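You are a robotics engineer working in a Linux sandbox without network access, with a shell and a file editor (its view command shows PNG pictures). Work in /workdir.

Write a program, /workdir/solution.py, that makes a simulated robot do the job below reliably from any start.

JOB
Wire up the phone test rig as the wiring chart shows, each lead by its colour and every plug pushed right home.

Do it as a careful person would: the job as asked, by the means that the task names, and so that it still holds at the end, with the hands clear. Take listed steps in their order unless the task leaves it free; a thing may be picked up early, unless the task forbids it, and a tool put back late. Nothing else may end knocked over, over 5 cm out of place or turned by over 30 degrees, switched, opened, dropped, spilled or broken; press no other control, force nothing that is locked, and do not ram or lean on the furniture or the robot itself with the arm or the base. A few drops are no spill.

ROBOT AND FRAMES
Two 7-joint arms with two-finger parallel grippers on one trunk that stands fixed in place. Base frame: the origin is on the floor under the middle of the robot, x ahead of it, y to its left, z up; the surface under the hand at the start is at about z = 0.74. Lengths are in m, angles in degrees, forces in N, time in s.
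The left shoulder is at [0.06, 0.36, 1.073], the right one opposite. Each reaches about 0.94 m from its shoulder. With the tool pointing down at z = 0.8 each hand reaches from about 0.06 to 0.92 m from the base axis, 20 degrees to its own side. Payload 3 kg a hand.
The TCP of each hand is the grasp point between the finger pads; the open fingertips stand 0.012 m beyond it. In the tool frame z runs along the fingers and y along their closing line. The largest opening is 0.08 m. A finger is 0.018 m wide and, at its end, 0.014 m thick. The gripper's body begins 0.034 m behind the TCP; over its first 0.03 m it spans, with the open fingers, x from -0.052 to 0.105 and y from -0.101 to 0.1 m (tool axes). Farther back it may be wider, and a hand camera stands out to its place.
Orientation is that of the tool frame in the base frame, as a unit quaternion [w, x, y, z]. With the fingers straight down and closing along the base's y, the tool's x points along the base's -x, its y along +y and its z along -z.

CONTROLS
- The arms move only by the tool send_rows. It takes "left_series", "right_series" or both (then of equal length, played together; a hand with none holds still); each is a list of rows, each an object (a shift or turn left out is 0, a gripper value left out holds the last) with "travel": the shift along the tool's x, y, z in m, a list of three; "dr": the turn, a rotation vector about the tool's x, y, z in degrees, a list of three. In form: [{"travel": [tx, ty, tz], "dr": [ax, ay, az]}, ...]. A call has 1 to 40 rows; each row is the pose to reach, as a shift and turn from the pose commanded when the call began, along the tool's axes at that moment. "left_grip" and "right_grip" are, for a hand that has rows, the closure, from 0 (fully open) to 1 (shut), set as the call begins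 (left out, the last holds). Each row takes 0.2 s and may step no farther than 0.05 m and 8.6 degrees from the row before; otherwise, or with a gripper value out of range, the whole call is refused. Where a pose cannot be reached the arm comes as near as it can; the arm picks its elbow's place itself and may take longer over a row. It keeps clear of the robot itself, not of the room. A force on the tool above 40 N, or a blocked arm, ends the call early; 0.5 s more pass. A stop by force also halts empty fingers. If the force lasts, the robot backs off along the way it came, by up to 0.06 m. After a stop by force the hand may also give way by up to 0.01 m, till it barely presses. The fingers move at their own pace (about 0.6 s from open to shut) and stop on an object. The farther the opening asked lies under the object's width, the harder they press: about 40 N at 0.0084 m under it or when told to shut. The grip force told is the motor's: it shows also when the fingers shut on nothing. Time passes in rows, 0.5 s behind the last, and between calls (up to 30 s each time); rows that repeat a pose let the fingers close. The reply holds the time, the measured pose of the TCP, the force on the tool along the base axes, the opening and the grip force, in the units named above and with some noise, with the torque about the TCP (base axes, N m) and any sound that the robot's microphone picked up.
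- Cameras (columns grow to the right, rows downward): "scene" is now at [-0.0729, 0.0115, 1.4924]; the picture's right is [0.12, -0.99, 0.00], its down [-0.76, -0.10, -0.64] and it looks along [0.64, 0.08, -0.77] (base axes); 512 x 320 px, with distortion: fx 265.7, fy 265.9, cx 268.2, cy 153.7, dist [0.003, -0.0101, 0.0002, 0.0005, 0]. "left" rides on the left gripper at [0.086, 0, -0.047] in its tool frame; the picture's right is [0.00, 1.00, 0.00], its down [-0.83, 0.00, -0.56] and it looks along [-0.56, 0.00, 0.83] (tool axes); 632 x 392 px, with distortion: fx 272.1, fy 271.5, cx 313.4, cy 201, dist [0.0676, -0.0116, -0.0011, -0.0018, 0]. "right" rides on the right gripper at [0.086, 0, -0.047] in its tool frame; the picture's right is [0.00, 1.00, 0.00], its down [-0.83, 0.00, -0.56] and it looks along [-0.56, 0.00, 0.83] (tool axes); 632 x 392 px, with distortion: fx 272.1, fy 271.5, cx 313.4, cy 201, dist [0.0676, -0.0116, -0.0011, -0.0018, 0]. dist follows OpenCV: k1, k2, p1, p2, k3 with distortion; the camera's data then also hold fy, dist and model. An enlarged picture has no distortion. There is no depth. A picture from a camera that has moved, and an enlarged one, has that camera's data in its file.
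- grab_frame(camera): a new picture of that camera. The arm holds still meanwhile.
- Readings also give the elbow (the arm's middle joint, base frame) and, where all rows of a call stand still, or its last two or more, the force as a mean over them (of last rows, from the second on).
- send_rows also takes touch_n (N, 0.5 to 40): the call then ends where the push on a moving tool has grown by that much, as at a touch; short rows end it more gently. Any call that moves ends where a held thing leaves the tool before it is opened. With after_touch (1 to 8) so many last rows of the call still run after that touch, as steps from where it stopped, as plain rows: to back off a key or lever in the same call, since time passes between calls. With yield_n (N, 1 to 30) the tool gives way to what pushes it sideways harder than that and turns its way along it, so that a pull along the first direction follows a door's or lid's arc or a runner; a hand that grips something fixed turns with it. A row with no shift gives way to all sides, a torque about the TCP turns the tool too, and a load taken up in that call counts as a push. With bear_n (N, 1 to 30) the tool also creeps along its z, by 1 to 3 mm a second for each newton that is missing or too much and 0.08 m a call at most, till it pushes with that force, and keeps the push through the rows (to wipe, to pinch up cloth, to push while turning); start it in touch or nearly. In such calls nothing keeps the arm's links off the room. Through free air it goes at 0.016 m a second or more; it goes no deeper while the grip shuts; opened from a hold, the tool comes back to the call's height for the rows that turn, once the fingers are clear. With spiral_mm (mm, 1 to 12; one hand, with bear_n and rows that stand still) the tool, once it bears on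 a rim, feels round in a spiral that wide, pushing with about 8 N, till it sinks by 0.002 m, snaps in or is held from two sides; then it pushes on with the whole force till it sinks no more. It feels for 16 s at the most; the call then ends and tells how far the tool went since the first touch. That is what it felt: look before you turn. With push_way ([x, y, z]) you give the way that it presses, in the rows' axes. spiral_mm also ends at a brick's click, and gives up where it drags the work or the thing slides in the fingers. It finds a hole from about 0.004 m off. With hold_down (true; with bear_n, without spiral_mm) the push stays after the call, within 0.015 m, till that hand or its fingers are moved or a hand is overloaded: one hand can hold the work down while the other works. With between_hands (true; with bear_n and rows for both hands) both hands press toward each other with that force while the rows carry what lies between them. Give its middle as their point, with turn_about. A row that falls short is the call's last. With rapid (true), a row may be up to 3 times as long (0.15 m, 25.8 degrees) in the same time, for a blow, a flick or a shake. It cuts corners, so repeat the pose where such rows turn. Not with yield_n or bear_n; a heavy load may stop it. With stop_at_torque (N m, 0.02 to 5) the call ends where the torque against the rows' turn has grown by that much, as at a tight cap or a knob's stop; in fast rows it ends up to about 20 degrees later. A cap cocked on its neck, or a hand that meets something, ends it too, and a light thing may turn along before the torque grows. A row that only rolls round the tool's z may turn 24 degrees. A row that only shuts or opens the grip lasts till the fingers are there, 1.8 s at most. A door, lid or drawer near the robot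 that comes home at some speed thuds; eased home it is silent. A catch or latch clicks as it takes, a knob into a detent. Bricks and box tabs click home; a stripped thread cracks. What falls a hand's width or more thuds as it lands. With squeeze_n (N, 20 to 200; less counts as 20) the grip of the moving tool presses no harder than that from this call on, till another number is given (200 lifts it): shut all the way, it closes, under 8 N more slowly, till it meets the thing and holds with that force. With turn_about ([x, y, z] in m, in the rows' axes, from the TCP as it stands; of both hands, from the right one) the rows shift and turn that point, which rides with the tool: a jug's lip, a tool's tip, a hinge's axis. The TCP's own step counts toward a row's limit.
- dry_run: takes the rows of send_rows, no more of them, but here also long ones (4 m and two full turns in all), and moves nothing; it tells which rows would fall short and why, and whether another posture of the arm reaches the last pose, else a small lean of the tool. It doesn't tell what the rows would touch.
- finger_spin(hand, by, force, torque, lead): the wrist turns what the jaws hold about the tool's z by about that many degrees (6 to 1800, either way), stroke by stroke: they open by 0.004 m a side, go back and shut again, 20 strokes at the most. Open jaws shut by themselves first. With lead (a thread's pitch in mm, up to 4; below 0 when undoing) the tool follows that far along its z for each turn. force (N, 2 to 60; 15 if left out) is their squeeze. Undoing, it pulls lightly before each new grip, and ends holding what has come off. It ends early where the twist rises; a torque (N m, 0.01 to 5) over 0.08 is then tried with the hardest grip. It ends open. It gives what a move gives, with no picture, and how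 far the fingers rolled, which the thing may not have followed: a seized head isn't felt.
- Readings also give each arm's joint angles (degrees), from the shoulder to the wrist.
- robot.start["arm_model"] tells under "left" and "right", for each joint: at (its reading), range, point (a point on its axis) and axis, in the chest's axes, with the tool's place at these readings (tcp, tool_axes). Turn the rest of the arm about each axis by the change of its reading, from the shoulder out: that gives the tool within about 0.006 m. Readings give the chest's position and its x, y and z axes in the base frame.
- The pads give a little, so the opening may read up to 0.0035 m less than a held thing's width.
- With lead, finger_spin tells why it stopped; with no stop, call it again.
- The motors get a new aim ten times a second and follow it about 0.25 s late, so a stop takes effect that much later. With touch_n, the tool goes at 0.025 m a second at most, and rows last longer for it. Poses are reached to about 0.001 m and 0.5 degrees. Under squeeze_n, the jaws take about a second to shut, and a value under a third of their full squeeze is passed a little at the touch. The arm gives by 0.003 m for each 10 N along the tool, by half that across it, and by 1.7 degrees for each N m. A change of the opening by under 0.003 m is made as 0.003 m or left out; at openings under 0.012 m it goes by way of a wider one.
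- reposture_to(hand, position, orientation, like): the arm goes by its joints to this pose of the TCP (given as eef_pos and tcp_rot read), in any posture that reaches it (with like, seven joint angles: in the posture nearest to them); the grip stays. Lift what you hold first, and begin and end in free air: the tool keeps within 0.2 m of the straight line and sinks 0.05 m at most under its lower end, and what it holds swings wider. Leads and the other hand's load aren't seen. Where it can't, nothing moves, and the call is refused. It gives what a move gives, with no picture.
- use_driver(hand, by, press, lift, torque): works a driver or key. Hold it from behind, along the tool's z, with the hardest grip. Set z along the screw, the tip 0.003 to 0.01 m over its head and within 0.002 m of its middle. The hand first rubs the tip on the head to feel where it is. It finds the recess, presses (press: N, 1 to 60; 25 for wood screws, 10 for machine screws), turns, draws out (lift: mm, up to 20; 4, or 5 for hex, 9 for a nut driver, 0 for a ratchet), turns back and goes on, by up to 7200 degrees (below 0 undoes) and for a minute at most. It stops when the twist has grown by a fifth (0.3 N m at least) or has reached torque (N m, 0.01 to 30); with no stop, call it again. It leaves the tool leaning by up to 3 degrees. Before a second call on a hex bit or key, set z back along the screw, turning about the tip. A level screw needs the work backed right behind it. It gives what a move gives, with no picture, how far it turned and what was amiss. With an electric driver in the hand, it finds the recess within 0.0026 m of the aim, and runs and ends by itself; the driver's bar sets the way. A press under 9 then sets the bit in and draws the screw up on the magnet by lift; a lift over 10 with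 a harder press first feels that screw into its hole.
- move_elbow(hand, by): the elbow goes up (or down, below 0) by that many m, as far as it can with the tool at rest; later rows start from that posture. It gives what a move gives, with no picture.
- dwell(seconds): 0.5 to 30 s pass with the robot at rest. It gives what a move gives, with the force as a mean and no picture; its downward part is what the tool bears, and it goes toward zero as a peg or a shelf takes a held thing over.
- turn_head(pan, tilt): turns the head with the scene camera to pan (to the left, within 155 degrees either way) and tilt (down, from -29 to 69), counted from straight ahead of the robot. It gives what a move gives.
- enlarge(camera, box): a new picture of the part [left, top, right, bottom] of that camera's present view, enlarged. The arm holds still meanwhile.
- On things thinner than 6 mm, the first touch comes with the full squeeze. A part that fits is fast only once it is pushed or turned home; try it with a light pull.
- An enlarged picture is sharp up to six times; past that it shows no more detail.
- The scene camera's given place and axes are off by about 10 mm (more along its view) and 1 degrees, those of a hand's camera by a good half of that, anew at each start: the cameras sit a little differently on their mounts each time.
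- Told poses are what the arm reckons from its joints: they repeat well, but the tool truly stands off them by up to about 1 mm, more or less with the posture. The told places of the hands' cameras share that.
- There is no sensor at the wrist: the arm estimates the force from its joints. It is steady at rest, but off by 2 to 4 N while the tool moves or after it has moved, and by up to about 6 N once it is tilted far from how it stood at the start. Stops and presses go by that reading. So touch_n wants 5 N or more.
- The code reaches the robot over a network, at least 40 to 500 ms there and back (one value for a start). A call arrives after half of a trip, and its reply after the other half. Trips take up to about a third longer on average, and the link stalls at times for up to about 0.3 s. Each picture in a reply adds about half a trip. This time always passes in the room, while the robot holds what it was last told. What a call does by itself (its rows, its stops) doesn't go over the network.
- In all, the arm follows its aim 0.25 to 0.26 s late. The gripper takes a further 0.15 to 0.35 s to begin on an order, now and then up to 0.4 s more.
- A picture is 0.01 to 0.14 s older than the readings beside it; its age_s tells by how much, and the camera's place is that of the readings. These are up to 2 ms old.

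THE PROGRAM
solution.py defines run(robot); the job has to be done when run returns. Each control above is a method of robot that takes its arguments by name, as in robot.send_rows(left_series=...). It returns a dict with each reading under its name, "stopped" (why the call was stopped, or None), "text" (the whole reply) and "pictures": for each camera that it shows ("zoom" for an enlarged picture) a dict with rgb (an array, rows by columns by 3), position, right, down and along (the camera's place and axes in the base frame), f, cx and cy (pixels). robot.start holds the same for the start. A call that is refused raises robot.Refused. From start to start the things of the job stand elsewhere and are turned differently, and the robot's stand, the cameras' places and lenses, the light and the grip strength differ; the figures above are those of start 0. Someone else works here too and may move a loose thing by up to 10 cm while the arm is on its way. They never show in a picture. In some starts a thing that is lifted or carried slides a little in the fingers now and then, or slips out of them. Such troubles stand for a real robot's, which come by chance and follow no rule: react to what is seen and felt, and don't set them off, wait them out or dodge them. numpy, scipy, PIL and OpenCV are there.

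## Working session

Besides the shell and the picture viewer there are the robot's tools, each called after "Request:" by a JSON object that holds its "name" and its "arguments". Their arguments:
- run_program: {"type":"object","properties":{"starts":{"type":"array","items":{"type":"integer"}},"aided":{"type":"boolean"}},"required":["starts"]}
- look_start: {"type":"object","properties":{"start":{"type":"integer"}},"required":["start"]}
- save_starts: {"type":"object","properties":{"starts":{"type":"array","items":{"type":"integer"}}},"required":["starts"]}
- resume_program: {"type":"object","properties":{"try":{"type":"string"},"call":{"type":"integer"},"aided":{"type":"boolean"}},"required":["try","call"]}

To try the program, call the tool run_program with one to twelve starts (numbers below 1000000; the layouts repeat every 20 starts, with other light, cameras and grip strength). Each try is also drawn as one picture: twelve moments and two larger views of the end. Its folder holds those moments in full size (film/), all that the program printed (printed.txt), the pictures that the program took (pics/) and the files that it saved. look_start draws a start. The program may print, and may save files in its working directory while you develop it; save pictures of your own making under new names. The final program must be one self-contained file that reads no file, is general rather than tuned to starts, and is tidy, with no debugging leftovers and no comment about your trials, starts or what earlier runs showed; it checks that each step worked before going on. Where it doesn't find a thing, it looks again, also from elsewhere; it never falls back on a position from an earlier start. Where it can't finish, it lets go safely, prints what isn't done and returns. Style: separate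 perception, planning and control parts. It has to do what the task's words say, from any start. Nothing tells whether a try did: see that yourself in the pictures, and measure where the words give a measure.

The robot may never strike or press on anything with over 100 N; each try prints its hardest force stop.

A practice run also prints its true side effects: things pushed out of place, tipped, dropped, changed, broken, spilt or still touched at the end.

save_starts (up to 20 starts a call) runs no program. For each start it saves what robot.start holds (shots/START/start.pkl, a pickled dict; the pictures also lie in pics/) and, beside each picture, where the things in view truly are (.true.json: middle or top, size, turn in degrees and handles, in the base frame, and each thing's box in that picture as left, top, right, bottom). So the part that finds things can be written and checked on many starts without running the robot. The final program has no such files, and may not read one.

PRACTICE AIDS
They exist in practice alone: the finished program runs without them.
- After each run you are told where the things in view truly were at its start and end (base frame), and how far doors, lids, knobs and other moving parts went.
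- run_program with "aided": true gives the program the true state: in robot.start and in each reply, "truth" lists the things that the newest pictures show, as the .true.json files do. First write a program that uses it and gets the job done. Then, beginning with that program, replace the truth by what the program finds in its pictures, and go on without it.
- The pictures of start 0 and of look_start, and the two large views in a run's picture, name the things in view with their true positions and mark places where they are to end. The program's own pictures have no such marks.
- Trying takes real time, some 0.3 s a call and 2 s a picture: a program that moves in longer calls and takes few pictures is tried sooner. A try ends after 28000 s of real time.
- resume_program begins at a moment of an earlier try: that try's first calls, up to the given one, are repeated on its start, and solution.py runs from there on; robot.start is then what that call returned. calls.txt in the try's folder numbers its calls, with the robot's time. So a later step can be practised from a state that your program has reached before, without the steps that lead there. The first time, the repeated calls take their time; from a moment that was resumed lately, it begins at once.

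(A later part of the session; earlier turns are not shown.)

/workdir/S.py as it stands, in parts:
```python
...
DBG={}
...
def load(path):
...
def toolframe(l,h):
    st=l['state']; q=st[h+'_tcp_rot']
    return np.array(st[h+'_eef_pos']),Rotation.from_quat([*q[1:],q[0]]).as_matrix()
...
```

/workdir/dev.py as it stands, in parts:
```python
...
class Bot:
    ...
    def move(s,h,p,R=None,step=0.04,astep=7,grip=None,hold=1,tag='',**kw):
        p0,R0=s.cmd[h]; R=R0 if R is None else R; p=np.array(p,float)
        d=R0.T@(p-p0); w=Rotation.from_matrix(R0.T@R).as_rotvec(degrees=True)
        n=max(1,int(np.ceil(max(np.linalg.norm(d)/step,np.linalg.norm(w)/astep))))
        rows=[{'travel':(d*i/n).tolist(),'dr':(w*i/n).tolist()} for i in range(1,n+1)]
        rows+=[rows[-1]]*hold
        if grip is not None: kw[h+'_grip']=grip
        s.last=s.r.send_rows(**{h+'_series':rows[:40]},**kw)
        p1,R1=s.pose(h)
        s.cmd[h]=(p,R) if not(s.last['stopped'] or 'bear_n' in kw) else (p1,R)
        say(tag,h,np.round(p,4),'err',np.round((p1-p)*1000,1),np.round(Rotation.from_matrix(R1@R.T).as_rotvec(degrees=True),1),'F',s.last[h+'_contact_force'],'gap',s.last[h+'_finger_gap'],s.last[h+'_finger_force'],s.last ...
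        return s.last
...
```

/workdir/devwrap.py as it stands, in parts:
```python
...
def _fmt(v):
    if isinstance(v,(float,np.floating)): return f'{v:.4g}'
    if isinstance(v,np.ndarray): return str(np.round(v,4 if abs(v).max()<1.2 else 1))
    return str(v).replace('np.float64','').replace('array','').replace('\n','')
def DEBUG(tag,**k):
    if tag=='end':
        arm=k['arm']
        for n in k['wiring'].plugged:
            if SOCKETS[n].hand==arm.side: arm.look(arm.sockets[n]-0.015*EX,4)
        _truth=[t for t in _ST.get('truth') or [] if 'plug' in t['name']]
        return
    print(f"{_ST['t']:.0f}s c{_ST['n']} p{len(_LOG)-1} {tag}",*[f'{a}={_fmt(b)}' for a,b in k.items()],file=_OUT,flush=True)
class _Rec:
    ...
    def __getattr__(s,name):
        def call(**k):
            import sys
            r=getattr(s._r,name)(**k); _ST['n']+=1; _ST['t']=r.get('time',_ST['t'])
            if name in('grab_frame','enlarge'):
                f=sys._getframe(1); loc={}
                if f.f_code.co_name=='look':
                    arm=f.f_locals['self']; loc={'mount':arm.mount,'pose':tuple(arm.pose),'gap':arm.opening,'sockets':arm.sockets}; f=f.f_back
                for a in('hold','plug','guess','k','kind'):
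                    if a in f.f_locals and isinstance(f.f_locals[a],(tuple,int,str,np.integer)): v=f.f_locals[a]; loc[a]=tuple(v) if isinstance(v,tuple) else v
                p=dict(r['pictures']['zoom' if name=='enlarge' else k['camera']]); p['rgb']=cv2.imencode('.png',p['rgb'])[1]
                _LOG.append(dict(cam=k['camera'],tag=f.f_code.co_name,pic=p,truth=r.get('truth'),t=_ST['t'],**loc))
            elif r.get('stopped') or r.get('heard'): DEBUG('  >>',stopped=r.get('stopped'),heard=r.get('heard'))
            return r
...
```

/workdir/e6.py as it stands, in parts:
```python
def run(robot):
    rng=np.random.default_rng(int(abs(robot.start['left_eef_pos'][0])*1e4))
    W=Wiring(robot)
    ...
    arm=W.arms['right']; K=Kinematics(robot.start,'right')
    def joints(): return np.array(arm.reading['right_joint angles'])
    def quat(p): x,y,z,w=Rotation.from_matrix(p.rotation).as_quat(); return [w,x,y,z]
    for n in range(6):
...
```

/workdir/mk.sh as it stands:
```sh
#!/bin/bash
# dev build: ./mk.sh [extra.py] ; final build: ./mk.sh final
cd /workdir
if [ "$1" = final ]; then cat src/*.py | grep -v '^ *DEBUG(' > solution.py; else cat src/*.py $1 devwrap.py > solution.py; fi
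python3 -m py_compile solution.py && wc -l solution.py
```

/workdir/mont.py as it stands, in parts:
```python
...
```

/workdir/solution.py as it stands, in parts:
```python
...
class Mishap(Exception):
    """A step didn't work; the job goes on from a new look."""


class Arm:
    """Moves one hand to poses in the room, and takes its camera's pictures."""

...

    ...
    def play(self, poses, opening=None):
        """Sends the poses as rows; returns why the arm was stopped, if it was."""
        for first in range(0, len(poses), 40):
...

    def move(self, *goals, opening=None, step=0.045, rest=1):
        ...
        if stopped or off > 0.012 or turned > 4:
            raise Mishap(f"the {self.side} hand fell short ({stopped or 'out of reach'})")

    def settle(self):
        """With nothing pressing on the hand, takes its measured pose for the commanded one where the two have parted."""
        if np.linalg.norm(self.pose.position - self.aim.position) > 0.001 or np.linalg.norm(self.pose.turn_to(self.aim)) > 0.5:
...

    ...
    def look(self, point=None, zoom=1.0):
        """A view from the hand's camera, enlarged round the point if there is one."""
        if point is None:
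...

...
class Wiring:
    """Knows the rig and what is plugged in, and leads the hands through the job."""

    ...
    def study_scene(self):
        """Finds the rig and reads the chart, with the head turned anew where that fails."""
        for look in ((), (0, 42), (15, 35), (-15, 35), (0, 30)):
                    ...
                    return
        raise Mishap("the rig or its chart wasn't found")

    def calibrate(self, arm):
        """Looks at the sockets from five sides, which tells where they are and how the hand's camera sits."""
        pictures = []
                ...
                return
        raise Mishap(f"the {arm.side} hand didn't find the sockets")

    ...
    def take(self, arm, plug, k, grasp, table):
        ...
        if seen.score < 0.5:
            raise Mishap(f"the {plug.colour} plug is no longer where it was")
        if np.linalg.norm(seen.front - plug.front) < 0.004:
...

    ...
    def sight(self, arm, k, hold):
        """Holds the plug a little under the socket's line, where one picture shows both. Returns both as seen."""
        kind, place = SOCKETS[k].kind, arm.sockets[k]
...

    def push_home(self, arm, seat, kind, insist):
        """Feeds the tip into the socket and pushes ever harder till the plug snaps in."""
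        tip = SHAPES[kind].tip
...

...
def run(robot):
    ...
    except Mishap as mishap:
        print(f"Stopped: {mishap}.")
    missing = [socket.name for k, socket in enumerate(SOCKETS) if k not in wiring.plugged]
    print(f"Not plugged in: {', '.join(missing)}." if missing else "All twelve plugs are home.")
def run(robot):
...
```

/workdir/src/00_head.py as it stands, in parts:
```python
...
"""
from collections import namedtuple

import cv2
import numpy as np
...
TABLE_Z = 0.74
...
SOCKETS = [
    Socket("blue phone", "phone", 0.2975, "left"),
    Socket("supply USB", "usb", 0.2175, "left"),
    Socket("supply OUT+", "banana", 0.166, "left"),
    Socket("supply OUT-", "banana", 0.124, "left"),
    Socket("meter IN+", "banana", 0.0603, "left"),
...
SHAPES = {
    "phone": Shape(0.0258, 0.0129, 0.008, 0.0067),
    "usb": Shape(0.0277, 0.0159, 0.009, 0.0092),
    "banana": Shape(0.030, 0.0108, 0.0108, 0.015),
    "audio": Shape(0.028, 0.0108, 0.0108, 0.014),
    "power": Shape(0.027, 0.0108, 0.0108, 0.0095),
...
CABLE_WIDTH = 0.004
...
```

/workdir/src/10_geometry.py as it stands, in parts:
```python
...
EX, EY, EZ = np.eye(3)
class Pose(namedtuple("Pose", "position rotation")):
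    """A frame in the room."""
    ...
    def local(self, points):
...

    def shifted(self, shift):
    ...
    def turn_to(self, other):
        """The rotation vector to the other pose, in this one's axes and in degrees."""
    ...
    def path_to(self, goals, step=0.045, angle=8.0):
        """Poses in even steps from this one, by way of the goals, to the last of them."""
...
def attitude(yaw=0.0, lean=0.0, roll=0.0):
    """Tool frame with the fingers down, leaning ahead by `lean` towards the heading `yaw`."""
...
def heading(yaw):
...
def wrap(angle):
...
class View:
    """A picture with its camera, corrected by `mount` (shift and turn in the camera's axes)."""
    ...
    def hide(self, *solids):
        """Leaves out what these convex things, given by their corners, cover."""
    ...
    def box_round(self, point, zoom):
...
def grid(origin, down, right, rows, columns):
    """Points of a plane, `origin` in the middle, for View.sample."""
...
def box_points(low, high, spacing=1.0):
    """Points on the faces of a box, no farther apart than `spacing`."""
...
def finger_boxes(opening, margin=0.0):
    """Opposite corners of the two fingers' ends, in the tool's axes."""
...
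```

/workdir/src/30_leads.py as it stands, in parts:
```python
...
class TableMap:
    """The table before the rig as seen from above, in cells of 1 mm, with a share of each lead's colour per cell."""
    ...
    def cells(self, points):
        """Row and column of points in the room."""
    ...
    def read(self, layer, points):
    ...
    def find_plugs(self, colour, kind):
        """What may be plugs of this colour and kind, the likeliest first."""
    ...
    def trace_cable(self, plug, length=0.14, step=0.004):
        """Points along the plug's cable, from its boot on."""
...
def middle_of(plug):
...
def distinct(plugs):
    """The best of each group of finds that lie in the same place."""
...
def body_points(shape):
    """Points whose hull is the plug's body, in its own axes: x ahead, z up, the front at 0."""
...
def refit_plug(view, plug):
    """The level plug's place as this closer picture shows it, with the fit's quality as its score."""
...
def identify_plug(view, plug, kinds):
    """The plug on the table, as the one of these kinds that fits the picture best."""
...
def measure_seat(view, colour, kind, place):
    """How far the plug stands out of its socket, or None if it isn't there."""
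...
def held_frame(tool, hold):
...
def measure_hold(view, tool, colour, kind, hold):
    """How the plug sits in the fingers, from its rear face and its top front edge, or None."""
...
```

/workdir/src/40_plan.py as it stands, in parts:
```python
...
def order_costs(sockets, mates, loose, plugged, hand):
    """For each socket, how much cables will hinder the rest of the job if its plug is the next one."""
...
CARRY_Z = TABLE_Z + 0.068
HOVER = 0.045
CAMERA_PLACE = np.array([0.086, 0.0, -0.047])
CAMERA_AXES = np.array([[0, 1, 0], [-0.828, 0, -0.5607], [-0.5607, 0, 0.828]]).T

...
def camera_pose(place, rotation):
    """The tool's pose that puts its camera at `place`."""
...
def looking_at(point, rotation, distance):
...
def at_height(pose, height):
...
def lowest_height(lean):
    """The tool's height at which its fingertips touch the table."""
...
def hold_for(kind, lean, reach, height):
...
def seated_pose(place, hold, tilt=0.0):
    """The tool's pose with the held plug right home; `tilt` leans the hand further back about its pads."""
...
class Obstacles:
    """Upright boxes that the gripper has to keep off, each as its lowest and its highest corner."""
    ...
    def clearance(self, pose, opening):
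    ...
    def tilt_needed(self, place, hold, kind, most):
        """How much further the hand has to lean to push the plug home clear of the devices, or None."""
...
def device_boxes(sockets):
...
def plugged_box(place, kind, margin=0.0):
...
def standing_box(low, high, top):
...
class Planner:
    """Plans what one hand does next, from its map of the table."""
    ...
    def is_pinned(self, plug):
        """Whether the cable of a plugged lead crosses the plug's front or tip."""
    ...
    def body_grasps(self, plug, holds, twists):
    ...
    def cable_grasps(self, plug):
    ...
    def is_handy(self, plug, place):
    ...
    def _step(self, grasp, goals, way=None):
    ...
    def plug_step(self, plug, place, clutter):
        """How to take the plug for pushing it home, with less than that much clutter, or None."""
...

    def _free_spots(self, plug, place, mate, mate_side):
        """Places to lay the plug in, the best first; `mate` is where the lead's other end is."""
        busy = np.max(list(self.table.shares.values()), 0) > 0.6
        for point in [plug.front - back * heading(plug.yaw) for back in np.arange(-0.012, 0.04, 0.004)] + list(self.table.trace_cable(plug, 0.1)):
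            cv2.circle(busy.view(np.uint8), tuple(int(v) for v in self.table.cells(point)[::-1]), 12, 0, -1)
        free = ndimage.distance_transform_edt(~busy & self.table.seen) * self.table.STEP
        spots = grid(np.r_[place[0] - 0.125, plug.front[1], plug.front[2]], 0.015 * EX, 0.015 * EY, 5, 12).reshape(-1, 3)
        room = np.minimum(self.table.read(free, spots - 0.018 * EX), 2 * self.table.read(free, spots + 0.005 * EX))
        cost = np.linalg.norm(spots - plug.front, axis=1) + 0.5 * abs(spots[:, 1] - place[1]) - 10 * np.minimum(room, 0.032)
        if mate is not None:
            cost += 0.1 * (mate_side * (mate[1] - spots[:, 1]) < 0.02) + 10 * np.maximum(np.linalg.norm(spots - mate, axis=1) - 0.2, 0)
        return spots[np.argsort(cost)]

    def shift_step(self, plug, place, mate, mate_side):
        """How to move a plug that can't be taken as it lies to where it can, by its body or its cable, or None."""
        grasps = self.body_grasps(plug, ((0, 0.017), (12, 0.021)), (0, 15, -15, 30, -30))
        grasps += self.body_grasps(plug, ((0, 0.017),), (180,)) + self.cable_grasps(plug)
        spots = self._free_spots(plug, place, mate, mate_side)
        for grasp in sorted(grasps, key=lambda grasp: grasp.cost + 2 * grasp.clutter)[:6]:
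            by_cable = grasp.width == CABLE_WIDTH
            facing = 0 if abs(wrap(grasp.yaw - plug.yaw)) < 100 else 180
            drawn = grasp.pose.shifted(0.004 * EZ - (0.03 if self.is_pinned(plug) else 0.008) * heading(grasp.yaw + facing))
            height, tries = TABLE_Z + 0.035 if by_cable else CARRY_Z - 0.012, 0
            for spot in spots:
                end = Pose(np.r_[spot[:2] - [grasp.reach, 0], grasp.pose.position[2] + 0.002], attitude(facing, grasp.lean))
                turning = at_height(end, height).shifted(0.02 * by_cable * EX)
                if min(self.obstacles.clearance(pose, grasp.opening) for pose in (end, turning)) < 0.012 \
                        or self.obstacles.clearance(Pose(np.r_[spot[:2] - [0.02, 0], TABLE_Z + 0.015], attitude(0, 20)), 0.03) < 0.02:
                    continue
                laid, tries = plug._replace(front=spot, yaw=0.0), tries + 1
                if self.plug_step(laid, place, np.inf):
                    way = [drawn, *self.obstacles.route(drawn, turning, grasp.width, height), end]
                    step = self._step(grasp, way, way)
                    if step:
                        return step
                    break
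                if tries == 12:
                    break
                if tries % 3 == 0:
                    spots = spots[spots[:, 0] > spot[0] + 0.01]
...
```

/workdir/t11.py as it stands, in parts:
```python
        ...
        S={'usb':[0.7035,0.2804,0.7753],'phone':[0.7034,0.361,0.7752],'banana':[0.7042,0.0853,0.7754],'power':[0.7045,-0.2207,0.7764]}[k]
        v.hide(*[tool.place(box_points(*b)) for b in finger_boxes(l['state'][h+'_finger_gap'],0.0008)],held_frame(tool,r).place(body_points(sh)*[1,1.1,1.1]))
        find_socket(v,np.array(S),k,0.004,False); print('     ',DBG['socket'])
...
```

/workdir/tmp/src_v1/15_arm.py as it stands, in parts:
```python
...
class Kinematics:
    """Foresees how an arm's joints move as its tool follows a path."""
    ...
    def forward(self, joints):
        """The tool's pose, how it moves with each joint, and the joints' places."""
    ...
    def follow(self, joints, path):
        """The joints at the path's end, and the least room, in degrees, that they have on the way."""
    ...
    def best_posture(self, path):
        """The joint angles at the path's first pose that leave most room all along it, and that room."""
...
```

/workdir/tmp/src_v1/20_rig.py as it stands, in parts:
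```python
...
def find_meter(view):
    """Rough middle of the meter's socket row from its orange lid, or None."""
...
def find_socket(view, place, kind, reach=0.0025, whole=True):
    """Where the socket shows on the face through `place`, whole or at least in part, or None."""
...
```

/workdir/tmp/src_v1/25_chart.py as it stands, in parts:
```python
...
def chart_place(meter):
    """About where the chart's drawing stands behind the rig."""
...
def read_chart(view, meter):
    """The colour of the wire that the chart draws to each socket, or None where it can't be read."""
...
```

View /workdir/tmp/a.png

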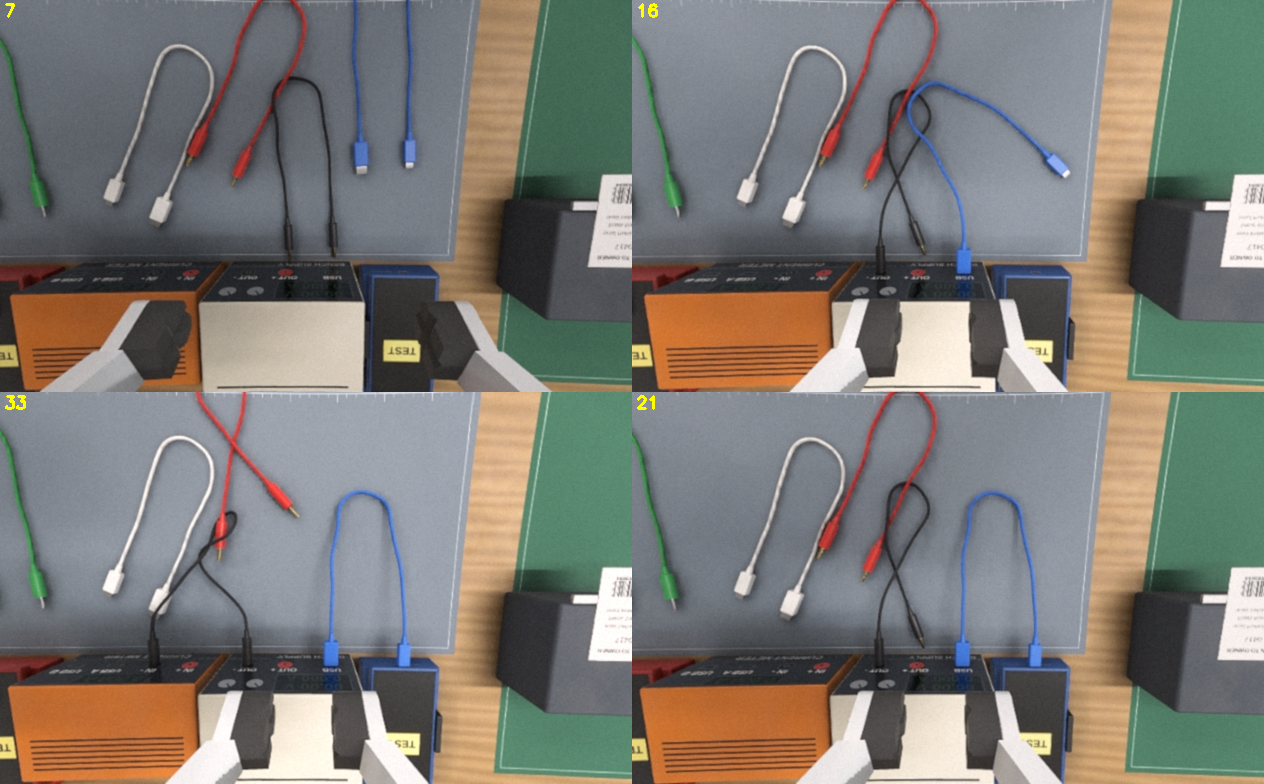

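```bash
cd /workdir && cat > t21.py <<'E'
from S import *
st=pickle.load(open('shots/0/start.pkl','rb'))
LAY=pickle.load(open('tmp/lay.pkl','rb'))
print(type(LAY), [type(x) for x in (LAY[0] if not isinstance(LAY[0],dict) else LAY[0].values())])
S0=np.array(LAY[0][0]) if not isinstance(LAY[0],dict) else None
dev=Obstacles(device_boxes(S0))
for k in range(12):
    kind=SOCKETS[k].kind
    print(k,kind,[(lean,dev.tilt_needed(S0[k],hold_for(kind,lean,reach,lowest_height(lean)+0.0012),kind,7),round(1000*dev.clearance(seated_pose(np.r_[S0[k,:2],0.7755],hold_for(kind,lean,reach,lowest_height(lean)+0.0012)),0.011),1)) for lean,reach in HOLDS])
print(sorted({(round(l[0][0][0],3),round(l[0][0][1],2)) for l in (LAY.values() if isinstance(LAY,dict) else LAY)}))
E
python3 t21.py 2>&1 | sed 's/np.float64//g;s/np.int64//g'; python3 -c "
import json;T=json.load(open('/workdir/shots/0/pics/000_scene.true.json'));
T=T if isinstance(T,list) else T.get('things',T)
for t in T: print({k:v for k,v in t.items() if k!='box'})" | cut -c1-200 | head -30
```

```text
<class 'dict'> [<class 'numpy.ndarray'>, <class 'list'>]
0 phone [(16, (0), (6.3)), (20, (0), (7.8)), (24, (0), (8.3)), (28, (0), (9.9))]
1 usb [(16, None, (-2.8)), (20, None, (0.2)), (24, (2), (3.3)), (28, (0), (7.3))]
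2 banana [(16, None, (-3.4)), (20, None, (-0.7)), (24, (3), (2.6)), (28, (0), (6.5))]
3 banana [(16, None, (-3.4)), (20, None, (-0.7)), (24, (3), (2.6)), (28, (0), (6.5))]
4 banana [(16, (0), (6.3)), (20, (0), (7.8)), (24, (0), (8.3)), (28, (0), (9.9))]
5 banana [(16, (0), (6.3)), (20, (0), (7.8)), (24, (0), (8.3)), (28, (0), (9.9))]
6 usb [(16, (0), (6.3)), (20, (0), (7.8)), (24, (0), (8.3)), (28, (0), (9.9))]
7 usb [(16, (0), (6.3)), (20, (0), (7.8)), (24, (0), (8.3)), (28, (0), (9.9))]
8 phone [(16, (0), (6.3)), (20, (0), (7.8)), (24, (0), (8.3)), (28, (0), (9.9))]
9 audio [(16, (0), (6.3)), (20, (0), (7.8)), (24, (0), (8.3)), (28, (0), (9.9))]
10 audio [(16, None, (-8.6)), (20, None, (-5.8)), (24, None, (-2.8)), (28, (5), (0.8))]
11 power [(16, None, (-8.6)), (20, None, (-5.8)), (24, None, (-2.8)), (28, (5), (0.8))]
[((0.605), (0.16)), ((0.605), (0.26)), ((0.605), (0.31)), ((0.605), (0.36)), ((0.655), (0.21)), ((0.655), (0.26)), ((0.655), (0.31)), ((0.655), (0.36)), ((0.705), (0.26)), ((0.705), (0.31)), ((0.705), (0.36))]
{'name': 'blue lead', 'centre': [0.577, 0.336, 0.742], 'corners': [[0.666, 0.308, 0.744], [0.535, 0.392, 0.742], [0.507, 0.361, 0.742], [0.632, 0.263, 0.744]], 'top_z': 0.744}
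{'name': 'blue phone plug', 'centre': [0.681, 0.297, 0.744], 'size': [0.013, 0.008, 0.042], 'yaw': -125.0, 'tilt': 90, 'foot_top_z': [0.74, 0.748]}
{'name': 'blue usb plug', 'centre': [0.649, 0.251, 0.744], 'size': [0.016, 0.009, 0.046], 'yaw': -125.0, 'tilt': 90, 'foot_top_z': [0.74, 0.749]}
{'name': 'red lead', 'centre': [0.539, 0.069, 0.742], 'corners': [[0.629, 0.067, 0.745], [0.487, 0.109, 0.742], [0.468, 0.072, 0.742], [0.611, 0.013, 0.745]], 'top_z': 0.745}
{'name': 'red banana plug', 'centre': [0.653, 0.059, 0.745], 'size': [0.011, 0.011, 0.054], 'yaw': -110.0, 'tilt': 90, 'foot_top_z': [0.74, 0.751]}
{'name': 'red banana plug', 'centre': [0.634, 0.006, 0.745], 'size': [0.011, 0.011, 0.054], 'yaw': -108.0, 'tilt': 90, 'foot_top_z': [0.74, 0.751]}
{'name': 'black lead', 'centre': [0.521, 0.089, 0.745], 'corners': [[0.608, 0.112, 0.746], [0.58, 0.159, 0.745], [0.454, 0.071, 0.745], [0.474, 0.036, 0.744]], 'top_z': 0.746}
{'name': 'black banana plug', 'centre': [0.6, 0.174, 0.745], 'size': [0.011, 0.011, 0.054], 'yaw': -54.0, 'tilt': 90, 'foot_top_z': [0.74, 0.751]}
{'name': 'black banana plug', 'centre': [0.628, 0.127, 0.746], 'size': [0.011, 0.011, 0.054], 'yaw': -54.0, 'tilt': 89, 'foot_top_z': [0.739, 0.752]}
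{'name': 'white lead', 'centre': [0.538, -0.062, 0.742], 'corners': [[0.627, -0.042, 0.744], [0.474, -0.036, 0.742], [0.47, -0.078, 0.742], [0.624, -0.098, 0.744]], 'top_z': 0.744}
{'name': 'white usb plug', 'centre': [0.648, -0.044, 0.744], 'size': [0.016, 0.009, 0.046], 'yaw': -96.0, 'tilt': 90, 'foot_top_z': [0.74, 0.749]}
{'name': 'white phone plug', 'centre': [0.642, -0.1, 0.744], 'size': [0.013, 0.008, 0.042], 'yaw': -96.0, 'tilt': 90, 'foot_top_z': [0.74, 0.748]}
{'name': 'yellow lead', 'centre': [0.405, -0.211, 0.742], 'corners': [[0.496, -0.202, 0.744], [0.34, -0.178, 0.74], [0.335, -0.219, 0.74], [0.485, -0.257, 0.745]], 'top_z': 0.745}
{'name': 'yellow usb plug', 'centre': [0.517, -0.206, 0.744], 'size': [0.016, 0.009, 0.046], 'yaw': -102.0, 'tilt': 90, 'foot_top_z': [0.74, 0.749]}
{'name': 'yellow power plug', 'centre': [0.506, -0.261, 0.745], 'size': [0.011, 0.011, 0.046], 'yaw': -102.0, 'tilt': 90, 'foot_top_z': [0.74, 0.751]}
{'name': 'green lead', 'centre': [0.522, -0.215, 0.743], 'corners': [[0.606, -0.191, 0.745], [0.467, -0.18, 0.745], [0.462, -0.237, 0.743], [0.609, -0.247, 0.745]], 'top_z': 0.746}
```

```bash
cd /workdir && cat > t22.py <<'E'
from S import *
st=pickle.load(open('shots/0/start.pkl','rb'))
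for side,ys,sy in (('left',(-0.05,0.05,0.15,0.25,0.35,0.45),0.15),('right',(0.1,0.0,-0.1,-0.2,-0.3,-0.4,-0.5),-0.15)):
    K=Kinematics(st,side)
    for lean in (28,20):
      for x in (0.36,0.39,0.42,0.45,0.48):
        o=[]
        for y in ys:
            sv=camera_pose(np.array([0.475,(sy+y)/2,1.07]),attitude(0,-25))
            q,_=K.follow(K.rest,K.forward(K.rest)[0].path_to([sv]))
            g=Pose(np.array([x,y,0.755]),attitude(0,lean))
            K.best_posture(q,[g.shifted(0.09*EZ),g]); o.append(DBG['posture']['room'])
        print(side,lean,x,o)
for side,sg in (('left',1),('right',-1)):
    K=Kinematics(st,side)
    for fx,by in [(0.605,0.16),(0.605,0.36),(0.655,0.21),(0.705,0.26),(0.705,0.36)]:
        meter=np.array([fx,by-0.2975,0.7755]); mid=meter+sg*0.155*EY
        pk=Pose(np.array([0.40,0.5*sg,1.05]),attitude())
        sv=camera_pose(np.array([fx-0.13,meter[1]+(0.196 if sg>0 else -0.149),1.07]),attitude(0,-25))
        q,r0=K.follow(K.rest,K.forward(K.rest)[0].path_to([pk,sv]))
        G=[looking_at(mid,attitude(yaw,lean),d).shifted(a*EZ) for yaw,lean,d,a in ((0,0,0.2,0.01),(30,15,0.2,0.01),(0,30,0.2,0.03),(-30,15,0.2,0.01),(0,15,0.25,0.01))]
        t=time.time(); K.best_posture(q,G+[sv]); print(side,fx,by,int(r0),DBG['posture'],round(time.time()-t,1),[np.round(g.position-[fx,0,0.74],3)[[0,2]] for g in G] if by==0.16 else '')
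E
python3 t22.py 2>&1 | sed 's/np.float64//g;s/np.int64//g;s/array//g'
```

```text
left 28 0.36 [18, 0, 5, 1, 2, 1]
left 28 0.39 [25, 1, 5, 4, 4, 6]
left 28 0.42 [30, 8, 9, 9, 7, 11]
left 28 0.45 [30, 15, 13, 14, 12, 15]
left 28 0.48 [31, 19, 16, 19, 17, 20]
left 20 0.36 [28, 3, 9, 6, 0, 2]
left 20 0.39 [30, 12, 13, 10, 4, 7]
left 20 0.42 [34, 13, 17, 12, 9, 12]
left 20 0.45 [27, 20, 20, 17, 14, 17]
left 20 0.48 [34, 27, 24, 22, 20, 22]
right 28 0.36 [28, 13, 4, 4, 1, 2, 8]
right 28 0.39 [30, 13, 5, 7, 6, 7, 9]
right 28 0.42 [34, 18, 9, 12, 11, 11, 13]
right 28 0.45 [34, 24, 13, 16, 15, 13, 18]
right 28 0.48 [34, 25, 16, 21, 18, 18, 21]
right 20 0.36 [38, 18, 10, 6, 2, 2, 8]
right 20 0.39 [40, 23, 12, 10, 7, 7, 10]
right 20 0.42 [41, 25, 15, 15, 12, 10, 15]
right 20 0.45 [29, 30, 18, 19, 17, 15, 19]
right 20 0.48 [34, 27, 17, 22, 22, 20, 24]
left 0.605 0.16 22 {'room': 29, 'same': True} 0.0 [([-0.026,  0.164]), ([-0.048,  0.153]), ([-0.082,  0.155]), ([-0.048,  0.153]), ([-0.094,  0.186])]
left 0.605 0.36 22 {'room': 16, 'same': False} 0.2 
left 0.655 0.21 22 {'room': 27, 'same': True} 0.0 
left 0.705 0.26 22 {'room': 28, 'same': True} 0.0 
left 0.705 0.36 22 {'room': 29, 'same': False} 0.2 
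right 0.605 0.16 21 {'room': 22, 'same': False} 0.2 [([-0.026,  0.164]), ([-0.048,  0.153]), ([-0.082,  0.155]), ([-0.048,  0.153]), ([-0.094,  0.186])]
right 0.605 0.36 21 {'room': 15, 'same': True} 0.2 
right 0.655 0.21 21 {'room': 26, 'same': False} 0.3 
right 0.705 0.26 21 {'room': 25, 'same': True} 0.0 
right 0.705 0.36 21 {'room': 32, 'same': True} 0.0 
```

```bash
cd /workdir && python3 - <<'E'
s=open('src/40_plan.py').read()
a=s.index('    def _free_spots(')
s=s[:a]+'''    def _free_spots(self, plug, place, mate, mate_side):
        """Places to lay the plug in, the best first; `mate` is where the lead's other end is."""
        busy = (np.max(list(self.table.shares.values()), 0) > 0.6).astype(np.uint8)
        body = plug.front - np.arange(-0.012, 0.04, 0.004)[:, None] * heading(plug.yaw)
        for row, column in self.table.cells(np.vstack([body, self.table.trace_cable(plug, 0.1)])):
            cv2.circle(busy, (int(column), int(row)), 12, 0, -1)
        free = ndimage.distance_transform_edt((busy == 0) & self.table.seen) * self.table.STEP
        spots = grid(np.r_[place[0] - 0.125, plug.front[1:]], 0.015 * EX, 0.015 * EY, 5, 12).reshape(-1, 3)
        spots = spots[spots[:, 0] > NEAREST_X]
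        room = np.minimum(self.table.read(free, spots - 0.018 * EX), 2 * self.table.read(free, spots + 0.005 * EX))
        cost = np.linalg.norm(spots - plug.front, axis=1) + 0.5 * abs(spots[:, 1] - place[1]) - 10 * np.minimum(room, 0.032)
        if mate is not None:
            cost += 0.1 * (mate_side * (mate[1] - spots[:, 1]) < 0.02)
            cost += 10 * np.maximum(np.linalg.norm(spots - mate, axis=1) - 0.2, 0)
        for spot in spots[np.argsort(cost)]:
            if self.obstacles.clearance(Pose(np.r_[spot[:2] - [0.02, 0], TABLE_Z + 0.015], attitude(0, 20)), 0.03) > 0.012:
                yield spot

    def shift_step(self, plug, place, mate, mate_side):
        """How to move a plug that can't be taken as it lies to where it can, by its body or its cable, or None."""
        grasps = self.body_grasps(plug, ((0, 0.017), (12, 0.021)), (0, 15, -15, 30, -30))
        grasps += self.body_grasps(plug, ((0, 0.017),), (180,)) + self.cable_grasps(plug)
        spots = list(islice(self._free_spots(plug, place, mate, mate_side), 40))
        for grasp in sorted(grasps, key=lambda grasp: grasp.cost + 2 * grasp.clutter)[:8]:
            by_cable = grasp.width == CABLE_WIDTH
            facing = 0 if abs(wrap(grasp.yaw - plug.yaw)) < 100 else 180
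            back = (0.03 if self.is_pinned(plug) else 0.008) * heading(grasp.yaw + facing)
            drawn, height = grasp.pose.shifted(0.004 * EZ - back), TABLE_Z + 0.035 if by_cable else CARRY_Z - 0.012
            for spot in spots:
                end = Pose(np.r_[spot[:2] - [grasp.reach, 0], grasp.pose.position[2] + 0.002], attitude(facing, grasp.lean))
                turning = at_height(end, height).shifted(0.02 * by_cable * EX)
                if min(self.obstacles.clearance(pose, grasp.opening) for pose in (end, turning)) > 0.012:
                    way = [drawn, *self.obstacles.route(drawn, turning, grasp.width, height), end]
                    step = self._step(grasp, way, way)
                    if step:
                        return step
                    break
        return None
'''
s=s.replace("HOVER = 0.045\n","HOVER = 0.045\nNEAREST_X = 0.43\n")
open('src/40_plan.py','w').write(s)
s=open('src/00_head.py').read()
s=s.replace("from collections import namedtuple\n","from collections import namedtuple\nfrom itertools import islice\n")
open('src/00_head.py','w').write(s)
E
cat > src/50_control.py <<'E'


# ======================================================================
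# Control: one arm
# ======================================================================

class Mishap(Exception):
    """A step didn't work; the job goes on from a new look."""


class Arm:
    """Moves one hand to poses in the room, and takes its camera's pictures."""

    def __init__(self, robot, side):
        self.robot, self.side, self.reading = robot, side, robot.start
        self.kinematics = Kinematics(robot.start, side)
        self.aim = self.pose
        self.mount = self.sockets = None

    @property
    def pose(self):
        w, x, y, z = self.reading[self.side + "_tcp_rot"]
        return Pose(np.array(self.reading[self.side + "_eef_pos"]), Rotation.from_quat([x, y, z, w]).as_matrix())

    @property
    def joints(self):
        return np.array(self.reading[self.side + "_joint angles"])

    @property
    def force(self):
        return np.array(self.reading[self.side + "_contact_force"])

    @property
    def opening(self):
        return self.reading[self.side + "_finger_gap"]

    def play(self, poses, opening=None):
        """Sends the poses as rows; returns why the arm was stopped, if it was."""
        for first in range(0, len(poses), 40):
            part = poses[first:first + 40]
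            call = {self.side + "_series": [{"travel": self.aim.local(pose.position).tolist(),
                                             "dr": self.aim.turn_to(pose).tolist()} for pose in part]}
            if opening is not None:
                call[self.side + "_grip"] = float(np.clip(1 - opening / 0.08, 0, 1))
            try:
                self.reading = self.robot.send_rows(**call)
            except self.robot.Refused as refusal:
                return str(refusal)
            self.aim = part[-1]
            if self.reading["stopped"]:
                self.aim = self.pose
                return self.reading["stopped"]
        return None

    def follow(self, path, opening=None):
        """Goes along the path through free air, and checks that the hand got to its end."""
        stopped = self.play(path, opening)
        off = np.linalg.norm(self.pose.position - path[-1].position)
        if stopped or off > 0.012 or np.linalg.norm(self.pose.turn_to(path[-1])) > 4:
            raise Mishap(f"the {self.side} hand fell short ({stopped or 'out of reach'})")

    def move(self, *goals, opening=None, step=0.045, rest=1):
        self.follow(self.aim.path_to(goals, step) + rest * [goals[-1]], opening)

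    def lower(self, goal, opening=None):
        """Comes down on the goal, the last of the way slowly."""
        above = goal.shifted(0.016 * EZ)
        self.follow(self.aim.path_to([above], 0.02) + above.path_to([goal], 0.004) + [goal], opening)

    def settle(self):
        """With nothing pressing on the hand, takes its measured pose for the commanded one where the two have parted."""
        if np.linalg.norm(self.pose.position - self.aim.position) > 0.001 or np.linalg.norm(self.pose.turn_to(self.aim)) > 0.5:
            self.aim = self.pose

    def set_fingers(self, opening):
        self.play(3 * [self.aim], opening)

    def take_posture(self, joints):
        """High above the table, swings the arm to these joint angles."""
        if abs(joints - self.joints).max() < 3:
            return
        goal = self.kinematics.forward(joints)[0]
        x, y, z, w = Rotation.from_matrix(goal.rotation).as_quat()
        try:
            self.reading = self.robot.reposture_to(hand=self.side, position=goal.position.tolist(),
                                                   orientation=[w, x, y, z], like=joints.tolist())
        except self.robot.Refused as refusal:
            print(f"The {self.side} arm keeps its posture: {refusal}")
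        self.aim = self.pose

    def posture_for(self, goals):
        return self.kinematics.best_posture(self.joints, goals)

    def look(self, point=None, zoom=1.0):
        """A view from the hand's camera, enlarged round the point if there is one."""
        if point is None:
            return View(self.robot.grab_frame(camera=self.side)["pictures"][self.side], self.mount)
        right, down, along = (self.pose.rotation @ CAMERA_AXES).T
        told = {**self.robot.start["pictures"][self.side],
                "position": self.pose.place(CAMERA_PLACE), "right": right, "down": down, "along": along}
        box = View(told, self.mount).box_round(point, zoom)
        return View(self.robot.enlarge(camera=self.side, box=box)["pictures"]["zoom"], self.mount)

    def fingers(self, margin):
        return [self.pose.place(box_points(*box)) for box in finger_boxes(self.opening, margin)]


# ======================================================================
# Control: one plug
# ======================================================================

class Handling:
    """Takes one end of a lead with one hand, and plugs it in or moves it aside."""

    def __init__(self, arm, plug, k, devices, obstacles, neighbours):
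        self.arm, self.plug, self.socket, self.place = arm, plug, SOCKETS[k], arm.sockets[k]
        self.shape, self.devices, self.obstacles = SHAPES[plug.kind], devices, obstacles
        room = min([abs(other.offset - self.socket.offset) - SHAPES[other.kind].width / 2 for other in neighbours] + [1.0])
        self.loose_fit = float(np.clip(2 * (room - 0.015), self.shape.width + 0.0025, self.shape.width + 0.008))

    def travel(self, goal, lowest=0.0, opening=None, rest=1):
        route = self.obstacles.route(self.arm.aim, goal, max(self.arm.opening, opening or 0), lowest)
        self.arm.move(*route, opening=opening, rest=rest)
        self.arm.settle()

    def take(self, grasp):
        """Grasps the lead, if it still lies there. Returns the grasp as it was made."""
        arm, plug = self.arm, self.plug
        self.travel(grasp.pose.shifted(HOVER * EZ), grasp.pose.position[2] + 2 * HOVER, grasp.opening)
        if grasp.width > CABLE_WIDTH:
            seen = refit_plug(arm.look(middle_of(plug), 3), plug)
            shift, ahead = middle_of(seen) - middle_of(plug), heading(plug.yaw)
            DEBUG("hover", d=shift * 1000, yaw=seen.yaw - plug.yaw, q=seen.score)
            if seen.score < 0.45 or np.linalg.norm(shift) > 0.006:
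                raise Mishap(f"the {plug.colour} plug is no longer where it was")
            grasp = grasp._replace(pose=grasp.pose.shifted(shift - shift @ ahead / 2 * ahead))
        arm.lower(grasp.pose, grasp.opening)
        arm.set_fingers(0.0)
        miss = arm.pose.position - grasp.pose.position
        DEBUG("gripped", gap=arm.opening, force=arm.force, err=miss * 1000)
        least, most = (grasp.width - 0.0028, grasp.width + 0.0005) if grasp.width > CABLE_WIDTH else (0.0005, 0.012)
        if not least < arm.opening < most:
            arm.set_fingers(grasp.opening)
            raise Mishap(f"the fingers didn't close on the {plug.colour} lead alone")
        return grasp._replace(pose=grasp.pose.shifted(miss), reach=grasp.reach - miss @ heading(grasp.yaw))

    def check_held(self):
        if self.arm.opening < self.shape.width - 0.0035:
            raise Mishap(f"the {self.plug.colour} plug slipped out of the fingers")

    def shift(self, step):
        """Moves the lead aside along the step's way."""
        grasp = self.take(step.grasp)
        self.arm.move(*step.way[:-1], step=0.02, rest=0)
        self.arm.move(step.way[-1], step=0.008)
        self.arm.set_fingers(grasp.opening)

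    def lay_down(self, grasp):
        self.travel(grasp.pose.shifted(0.025 * EZ), CARRY_Z, rest=0)
        self.arm.move(grasp.pose.shifted(0.003 * EZ), step=0.008, rest=0)
        self.arm.set_fingers(grasp.opening)

    def sight(self, hold, lowest):
        """Holds the plug a little under the socket's line, where one picture shows both. Returns both as seen."""
        arm, below = self.arm, 0.008 if hold.lean > 22 else 0.005
        self.travel(seated_pose(self.place, hold).shifted([-self.shape.tip - 0.018, 0, -below]), lowest)
        self.check_held()
        view = arm.look(held_frame(arm.pose, hold).place([-0.012, 0, 0.001]), 3.5)
        hold = measure_hold(view, arm.pose, self.plug.colour, self.plug.kind, hold)
        if hold is None:
            return None, None
        view.hide(*arm.fingers(0.0008), held_frame(arm.pose, hold).place(body_points(self.shape) * [1, 1.1, 1.1]))
        place = find_socket(view, self.place, self.plug.kind, 0.003, whole=False)
        return self.place if place is None else place, hold

    def push_home(self, place, hold, tilt, insist):
        """Feeds the tip into the socket and pushes ever harder till the plug snaps in."""
        arm, tip, seat = self.arm, self.shape.tip, seated_pose(place, hold)
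        arm.move(seat.shifted(-(tip + 0.008) * EX), seat.shifted(-(tip + 0.003) * EX), step=0.006)
        self.check_held()
        arm.aim, idle, lead = arm.pose, arm.force[0], 0.0045 - tip
        for _ in range(12):
            stopped = arm.play(arm.aim.path_to([seat.shifted(lead * EX)], 0.0015, 1.5))
            depth, push = arm.pose.position[0] - seat.position[0], idle - arm.force[0]
            DEBUG("push", lead=lead * 1000, at=(arm.pose.position - seat.position) * 1000, tip=(depth + tip) * 1000, push=push, f=arm.force, heard=arm.reading.get("heard"))
            if "snap" in str(arm.reading.get("heard")):
                return True
            if stopped or push > 31 or depth > 0.004 or (depth + tip < 0.0012 and push > 7 and not insist):
                break
            if depth + tip > 0.002:
                seat = seated_pose(place, hold, tilt)
            lead += float(np.clip((34 - push) / 3000, 0.001, 0.0035))
        arm.play(arm.aim.path_to([seated_pose(place, hold).shifted(-(tip + 0.008) * EX)], 0.004, 2.0))
        return False

    def release(self):
        """Lets go of the seated plug, with no more room between the fingers than its neighbours leave."""
        arm = self.arm
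        arm.play([arm.aim.shifted(min(arm.pose.position[0] - arm.aim.position[0] + 0.002, 0) * EX)])
        arm.set_fingers(self.loose_fit)
        arm.move(arm.aim.shifted([-0.002, 0, 0.012]), arm.aim.shifted([-0.004, 0, 0.03]), step=0.012, rest=0)

    def plug_in(self, step):
        grasp = self.take(step.grasp)
        hold = hold_for(self.plug.kind, grasp.lean, grasp.reach, grasp.pose.position[2])
        self.arm.move(self.arm.aim.shifted(0.012 * EZ - 0.008 * heading(grasp.yaw)), step=0.008, rest=0)
        for attempt in range(3):
            place, hold = self.sight(hold, 0.0 if attempt else CARRY_Z)
            tilt = hold and self.devices.tilt_needed(place, hold, self.plug.kind, 9)
            DEBUG("tilt", tilt=tilt, lean=hold and hold.lean)
            if tilt is None or abs(hold.lean - grasp.lean) > 11:
                break
            if self.push_home(place, hold, tilt, insist=attempt > 0):
                return
        self.check_held()
        self.lay_down(grasp)
        raise Mishap(f"the {self.plug.colour} plug didn't go into the {self.socket.name} socket")


# ======================================================================
# Control: the job
# ======================================================================

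# Where to look down on the table from, one after the other while a plug isn't found: to the left, and back.
VIEWPOINTS = ((0.0, 0.0), (0.11, 0.05), (-0.11, 0.05), (0.0, 0.09))
MOST_STEPS = 44


class Wiring:
    """Knows the rig and what is plugged in, and leads the hands through the job."""

    def __init__(self, robot):
        self.robot = robot
        self.arms = {side: Arm(robot, side) for side in ("left", "right")}
        self.meter = self.colours = self.mates = None
        self.plugged, self.pushed, self.awkward = set(), set(), set()
        self.loose, self.bulky = {}, {side: [] for side in self.arms}
        self.tries = np.zeros(len(SOCKETS), int)
        self.misses = dict.fromkeys(self.arms, 0)

    # ---- moving about

    def devices(self, arm):
        return Obstacles(device_boxes(arm.sockets) + self.bulky["left"] + self.bulky["right"])

    def obstacles(self, arm):
        plugs = [plugged_box(arm.sockets[k], SOCKETS[k].kind) for k in self.plugged]
        return Obstacles(self.devices(arm).boxes + [standing_box(low, high, high[2]) for low, high in plugs])

    def fly(self, arm, goal, opening=None, rest=1):
        """Rises straight, clear of the cables and the devices, and goes to a pose high above the table."""
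        rise = [at_height(arm.aim, height) for height in (TABLE_Z + 0.13,) if arm.aim.position[2] < height]
        arm.move(*rise, goal, opening=opening, rest=rest)
        arm.settle()

    def park(self, arm):
        self.fly(arm, Pose(np.array([0.40, 0.5 if arm.side == "left" else -0.5, 1.05]), attitude()), rest=0)

    def look_down(self, arm, aside=0.0, back=0.0):
        """Puts the hand's camera above its half of the table."""
        across = self.meter[1] + (0.196 if arm.side == "left" else -0.149)
        self.fly(arm, camera_pose(np.array([self.meter[0] - 0.13 - back, across + aside, TABLE_Z + 0.33]), attitude(0, -25)), rest=2)

    # ---- getting to know the rig

    def study_scene(self):
        """Finds the rig and reads the chart, with the head turned anew where that fails."""
        for look in ((), (0, 42), (15, 35), (-15, 35), (0, 30)):
            if look:
                self.robot.turn_head(pan=look[0], tilt=look[1])
            view = View(self.robot.grab_frame(camera="scene")["pictures"]["scene"])
            self.meter = find_meter(view)
            if self.meter is not None:
                box = view.box_round(chart_place(self.meter), 2.8)
                self.colours = read_chart(View(self.robot.enlarge(camera="scene", box=box)["pictures"]["zoom"]), self.meter)
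                if self.colours:
                    self.mates = [next(n for n, other in enumerate(self.colours) if other == colour and n != k)
                                  for k, colour in enumerate(self.colours)]
                    return
        raise Mishap("the rig or its chart wasn't found")

    def calibrate(self, arm):
        """Looks at the sockets from five sides, which tells where they are and how the hand's camera sits."""
        pictures = []
        for offset in (0.155, 0.10, 0.2):
            middle = self.meter + (offset if arm.side == "left" else -offset) * EY
            poses = [looking_at(middle + above * EZ, attitude(yaw, lean), distance) for yaw, lean, distance, above in
                     ((0, 0, 0.2, 0.01), (30, 15, 0.2, 0.01), (0, 32, 0.2, 0.03), (-30, 15, 0.2, 0.01), (0, 15, 0.25, 0.01))]
            self.look_down(arm)
            posture = arm.posture_for(poses)
            if posture is not None:
                arm.take_posture(posture)
            for pose in poses:
                if not arm.play(arm.aim.path_to([pose]) + 3 * [pose], opening=0.08):
                    pictures.append(arm.look(middle, 1.5).picture)
                arm.settle()
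            found = calibrate(pictures, self.meter)
            if found:
                arm.mount, arm.sockets = found
                self.meter = arm.sockets.mean(0) - np.mean([socket.offset for socket in SOCKETS]) * EY
                return
        raise Mishap(f"the {arm.side} hand didn't find the sockets")

    # ---- looking at the leads

    def sockets_of(self, arm):
        return [k for k, socket in enumerate(SOCKETS) if socket.hand == arm.side]

    def is_seated(self, arm, k):
        out = measure_seat(arm.look(arm.sockets[k] - 0.015 * EX, 5), self.colours[k], SOCKETS[k].kind, arm.sockets[k])
        return out is not None and out < 0.002

    def find_ends(self, arm, table, sockets):
        """The loose plugs for these sockets of one lead, each made sure of in an enlarged picture."""
        colour, kinds, plugs = self.colours[sockets[0]], sorted({SOCKETS[k].kind for k in sockets}), []
        for guess in distinct([plug for kind in kinds for plug in table.find_plugs(colour, kind)])[:len(sockets) + 2]:
            plug = identify_plug(arm.look(middle_of(guess), 4), guess, kinds)
            DEBUG("plug", colour=colour, kind=plug.kind, at=plug.front[:2], yaw=plug.yaw, q=plug.score, coarse=guess.score)
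            if plug.score > 0.55:
                plugs = distinct(plugs + [plug])
            if len(plugs) == len(sockets):
                break
        if len(kinds) == 2:
            return {k: plug for plug in plugs[::-1] for k in sockets if SOCKETS[k].kind == plug.kind}
        if len(plugs) == len(sockets):
            return dict(zip(sockets, sorted(plugs, key=lambda plug: -plug.front[1])))
        return {min(sockets, key=lambda k: abs(arm.sockets[k, 1] - plug.front[1])): plug for plug in plugs}

    def survey(self, arm):
        """Looks for the plugs of this hand's open sockets. Returns a planner for the table as it is now."""
        viewpoint = self.misses[arm.side] % len(VIEWPOINTS)
        self.look_down(arm, *VIEWPOINTS[viewpoint])
        view = arm.look()
        view.hide(*arm.fingers(0.002), *[box_points(*plugged_box(arm.sockets[k], SOCKETS[k].kind, 0.002)) for k in self.plugged])
        table = TableMap(view, self.meter[0])
        if viewpoint == 0:
            self.bulky[arm.side] = [standing_box(low, high + 0.1 * EX, TABLE_Z + 0.08) for low, high in table.bulky]
        self.plugged |= {k for k in self.pushed - self.plugged if k in self.sockets_of(arm) and self.is_seated(arm, k)}

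        wanted = [k for k in self.sockets_of(arm) if k not in self.plugged]
        self.loose = {k: plug for k, plug in self.loose.items() if k not in self.sockets_of(arm)}
        for colour in dict.fromkeys(self.colours[k] for k in wanted):
            self.loose.update(self.find_ends(arm, table, [k for k in wanted if self.colours[k] == colour]))
        planner = Planner(table, self.devices(arm), self.obstacles(arm), arm.posture_for, {self.colours[k] for k in self.plugged})
        self.awkward -= set(wanted)
        self.awkward |= {k for k in wanted if k in self.loose and not planner.is_handy(self.loose[k], arm.sockets[k])}
        DEBUG("survey", side=arm.side, loose=sorted(self.loose), awkward=self.awkward, bulky=[np.round([low[0] - self.meter[0], low[1], high[1]], 3) for low, high in self.bulky[arm.side]])
        return planner

    def inspect(self, arm):
        """Looks whether this hand's plugs are all still home; those that aren't count as open again."""
        self.look_down(arm)
        self.plugged -= {k for k in self.sockets_of(arm) if not self.is_seated(arm, k)}

    # ---- the whole job

    def ranking(self, arm):
        """The open sockets, the one that is best served next first."""
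        costs = order_costs(arm.sockets, self.mates, self.loose, self.plugged, arm.side) + 0.3 * self.tries
        costs += [0.6 * (k in self.awkward) + 2.0 * (k not in self.loose) for k in range(len(SOCKETS))]
        DEBUG("costs", c=costs)
        return [int(k) for k in np.argsort(costs) if k not in self.plugged]

    def choose_step(self, arm, planner, k):
        """Plugs in where the plug lies handy, else moves it first; where that keeps failing, tries the other way."""
        plug, place, mate = self.loose[k], arm.sockets[k], self.mates[k]
        other_end = arm.sockets[mate] if mate in self.plugged else self.loose[mate].front if mate in self.loose else None
        ways = [lambda: planner.plug_step(plug, place, 20),
                lambda: planner.shift_step(plug, place, other_end, np.sign(k - mate)),
                lambda: planner.plug_step(plug, place, np.inf)]
        if self.tries[k] % 3 == 2:
            ways = ways[::-1] if k in self.awkward else ways[1:]
        elif k in self.awkward:
            ways = ways[1:]
        return next(filter(None, (way() for way in ways)), None)

    def serve(self, arm, planner, k):
        """One step towards getting this socket its plug."""
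        if k not in self.loose:
            self.tries[k] += 1
            self.misses[arm.side] += 1
            raise Mishap(f"the plug for the {SOCKETS[k].name} socket wasn't found")
        step = self.choose_step(arm, planner, k)
        self.tries[k] += 1
        DEBUG("STEP", k=k, shift=step and step.way and step.way[-1].position, grasp=step and tuple(np.round(step.grasp[1:], 3)))
        if step is None:
            raise Mishap(f"the {self.colours[k]} lead can't be reached")
        arm.take_posture(step.posture)
        handling = Handling(arm, self.loose.pop(k), k, planner.devices, planner.obstacles, [SOCKETS[n] for n in self.plugged])
        if step.way:
            handling.shift(step)
            return
        handling.plug_in(step)
        self.plugged.add(k)
        self.pushed.add(k)
        self.misses[arm.side] = 0
        handling.release()

    def let_go(self, arm):
        """Opens the fingers a little and rises clear of the table."""
        arm.aim = arm.pose
        arm.set_fingers(max(arm.opening + 0.004, 0.016))
        arm.play(arm.aim.path_to([arm.aim.shifted(0.04 * EZ)], 0.015))

    def change_to(self, arm, side):
        if side != arm.side:
            self.park(arm)
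        return self.arms[side]

    def run(self):
        for arm in self.arms.values():
            self.park(arm)
        self.study_scene()
        for side in ("left", "right"):
            arm = self.change_to(arm, side) if side == "right" else self.arms[side]
            self.calibrate(arm)
            planner = self.survey(arm)
        for _ in range(MOST_STEPS):
            try:
                if len(self.plugged) == len(SOCKETS):
                    for side in sorted(self.arms, key=lambda side: side != arm.side):
                        arm = self.change_to(arm, side)
                        self.inspect(arm)
                    if len(self.plugged) == len(SOCKETS):
                        break
                planner = planner or self.survey(arm)
                wanted = self.ranking(arm)
                if wanted and SOCKETS[wanted[0]].hand != arm.side:
                    arm = self.change_to(arm, SOCKETS[wanted[0]].hand)
                    planner = self.survey(arm)
                    wanted = [k for k in self.ranking(arm) if k in self.sockets_of(arm)]
                if wanted:
                    self.serve(arm, planner, wanted[0])
            except Mishap as mishap:
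                print(f"Going on from a new look: {mishap}.")
                DEBUG("MISHAP", what=str(mishap))
                self.let_go(arm)
            planner = None
        self.park(arm)


def run(robot):
    wiring = Wiring(robot)
    try:
        wiring.run()
    except Mishap as mishap:
        print(f"Stopped: {mishap}.")
    missing = [socket.name for k, socket in enumerate(SOCKETS) if k not in wiring.plugged]
    print(f"Not plugged in: {', '.join(missing)}." if missing else "All twelve plugs are home.")
E
python3 - <<'E'
s=open('/workdir/devwrap.py').read()
a=s.index("    if tag=='end':"); b=s.index('    print(f"{_ST')
s=s[:a]+s[b:]
open('/workdir/devwrap.py','w').write(s)
E
./mk.sh
```

```text
1522 solution.py
```

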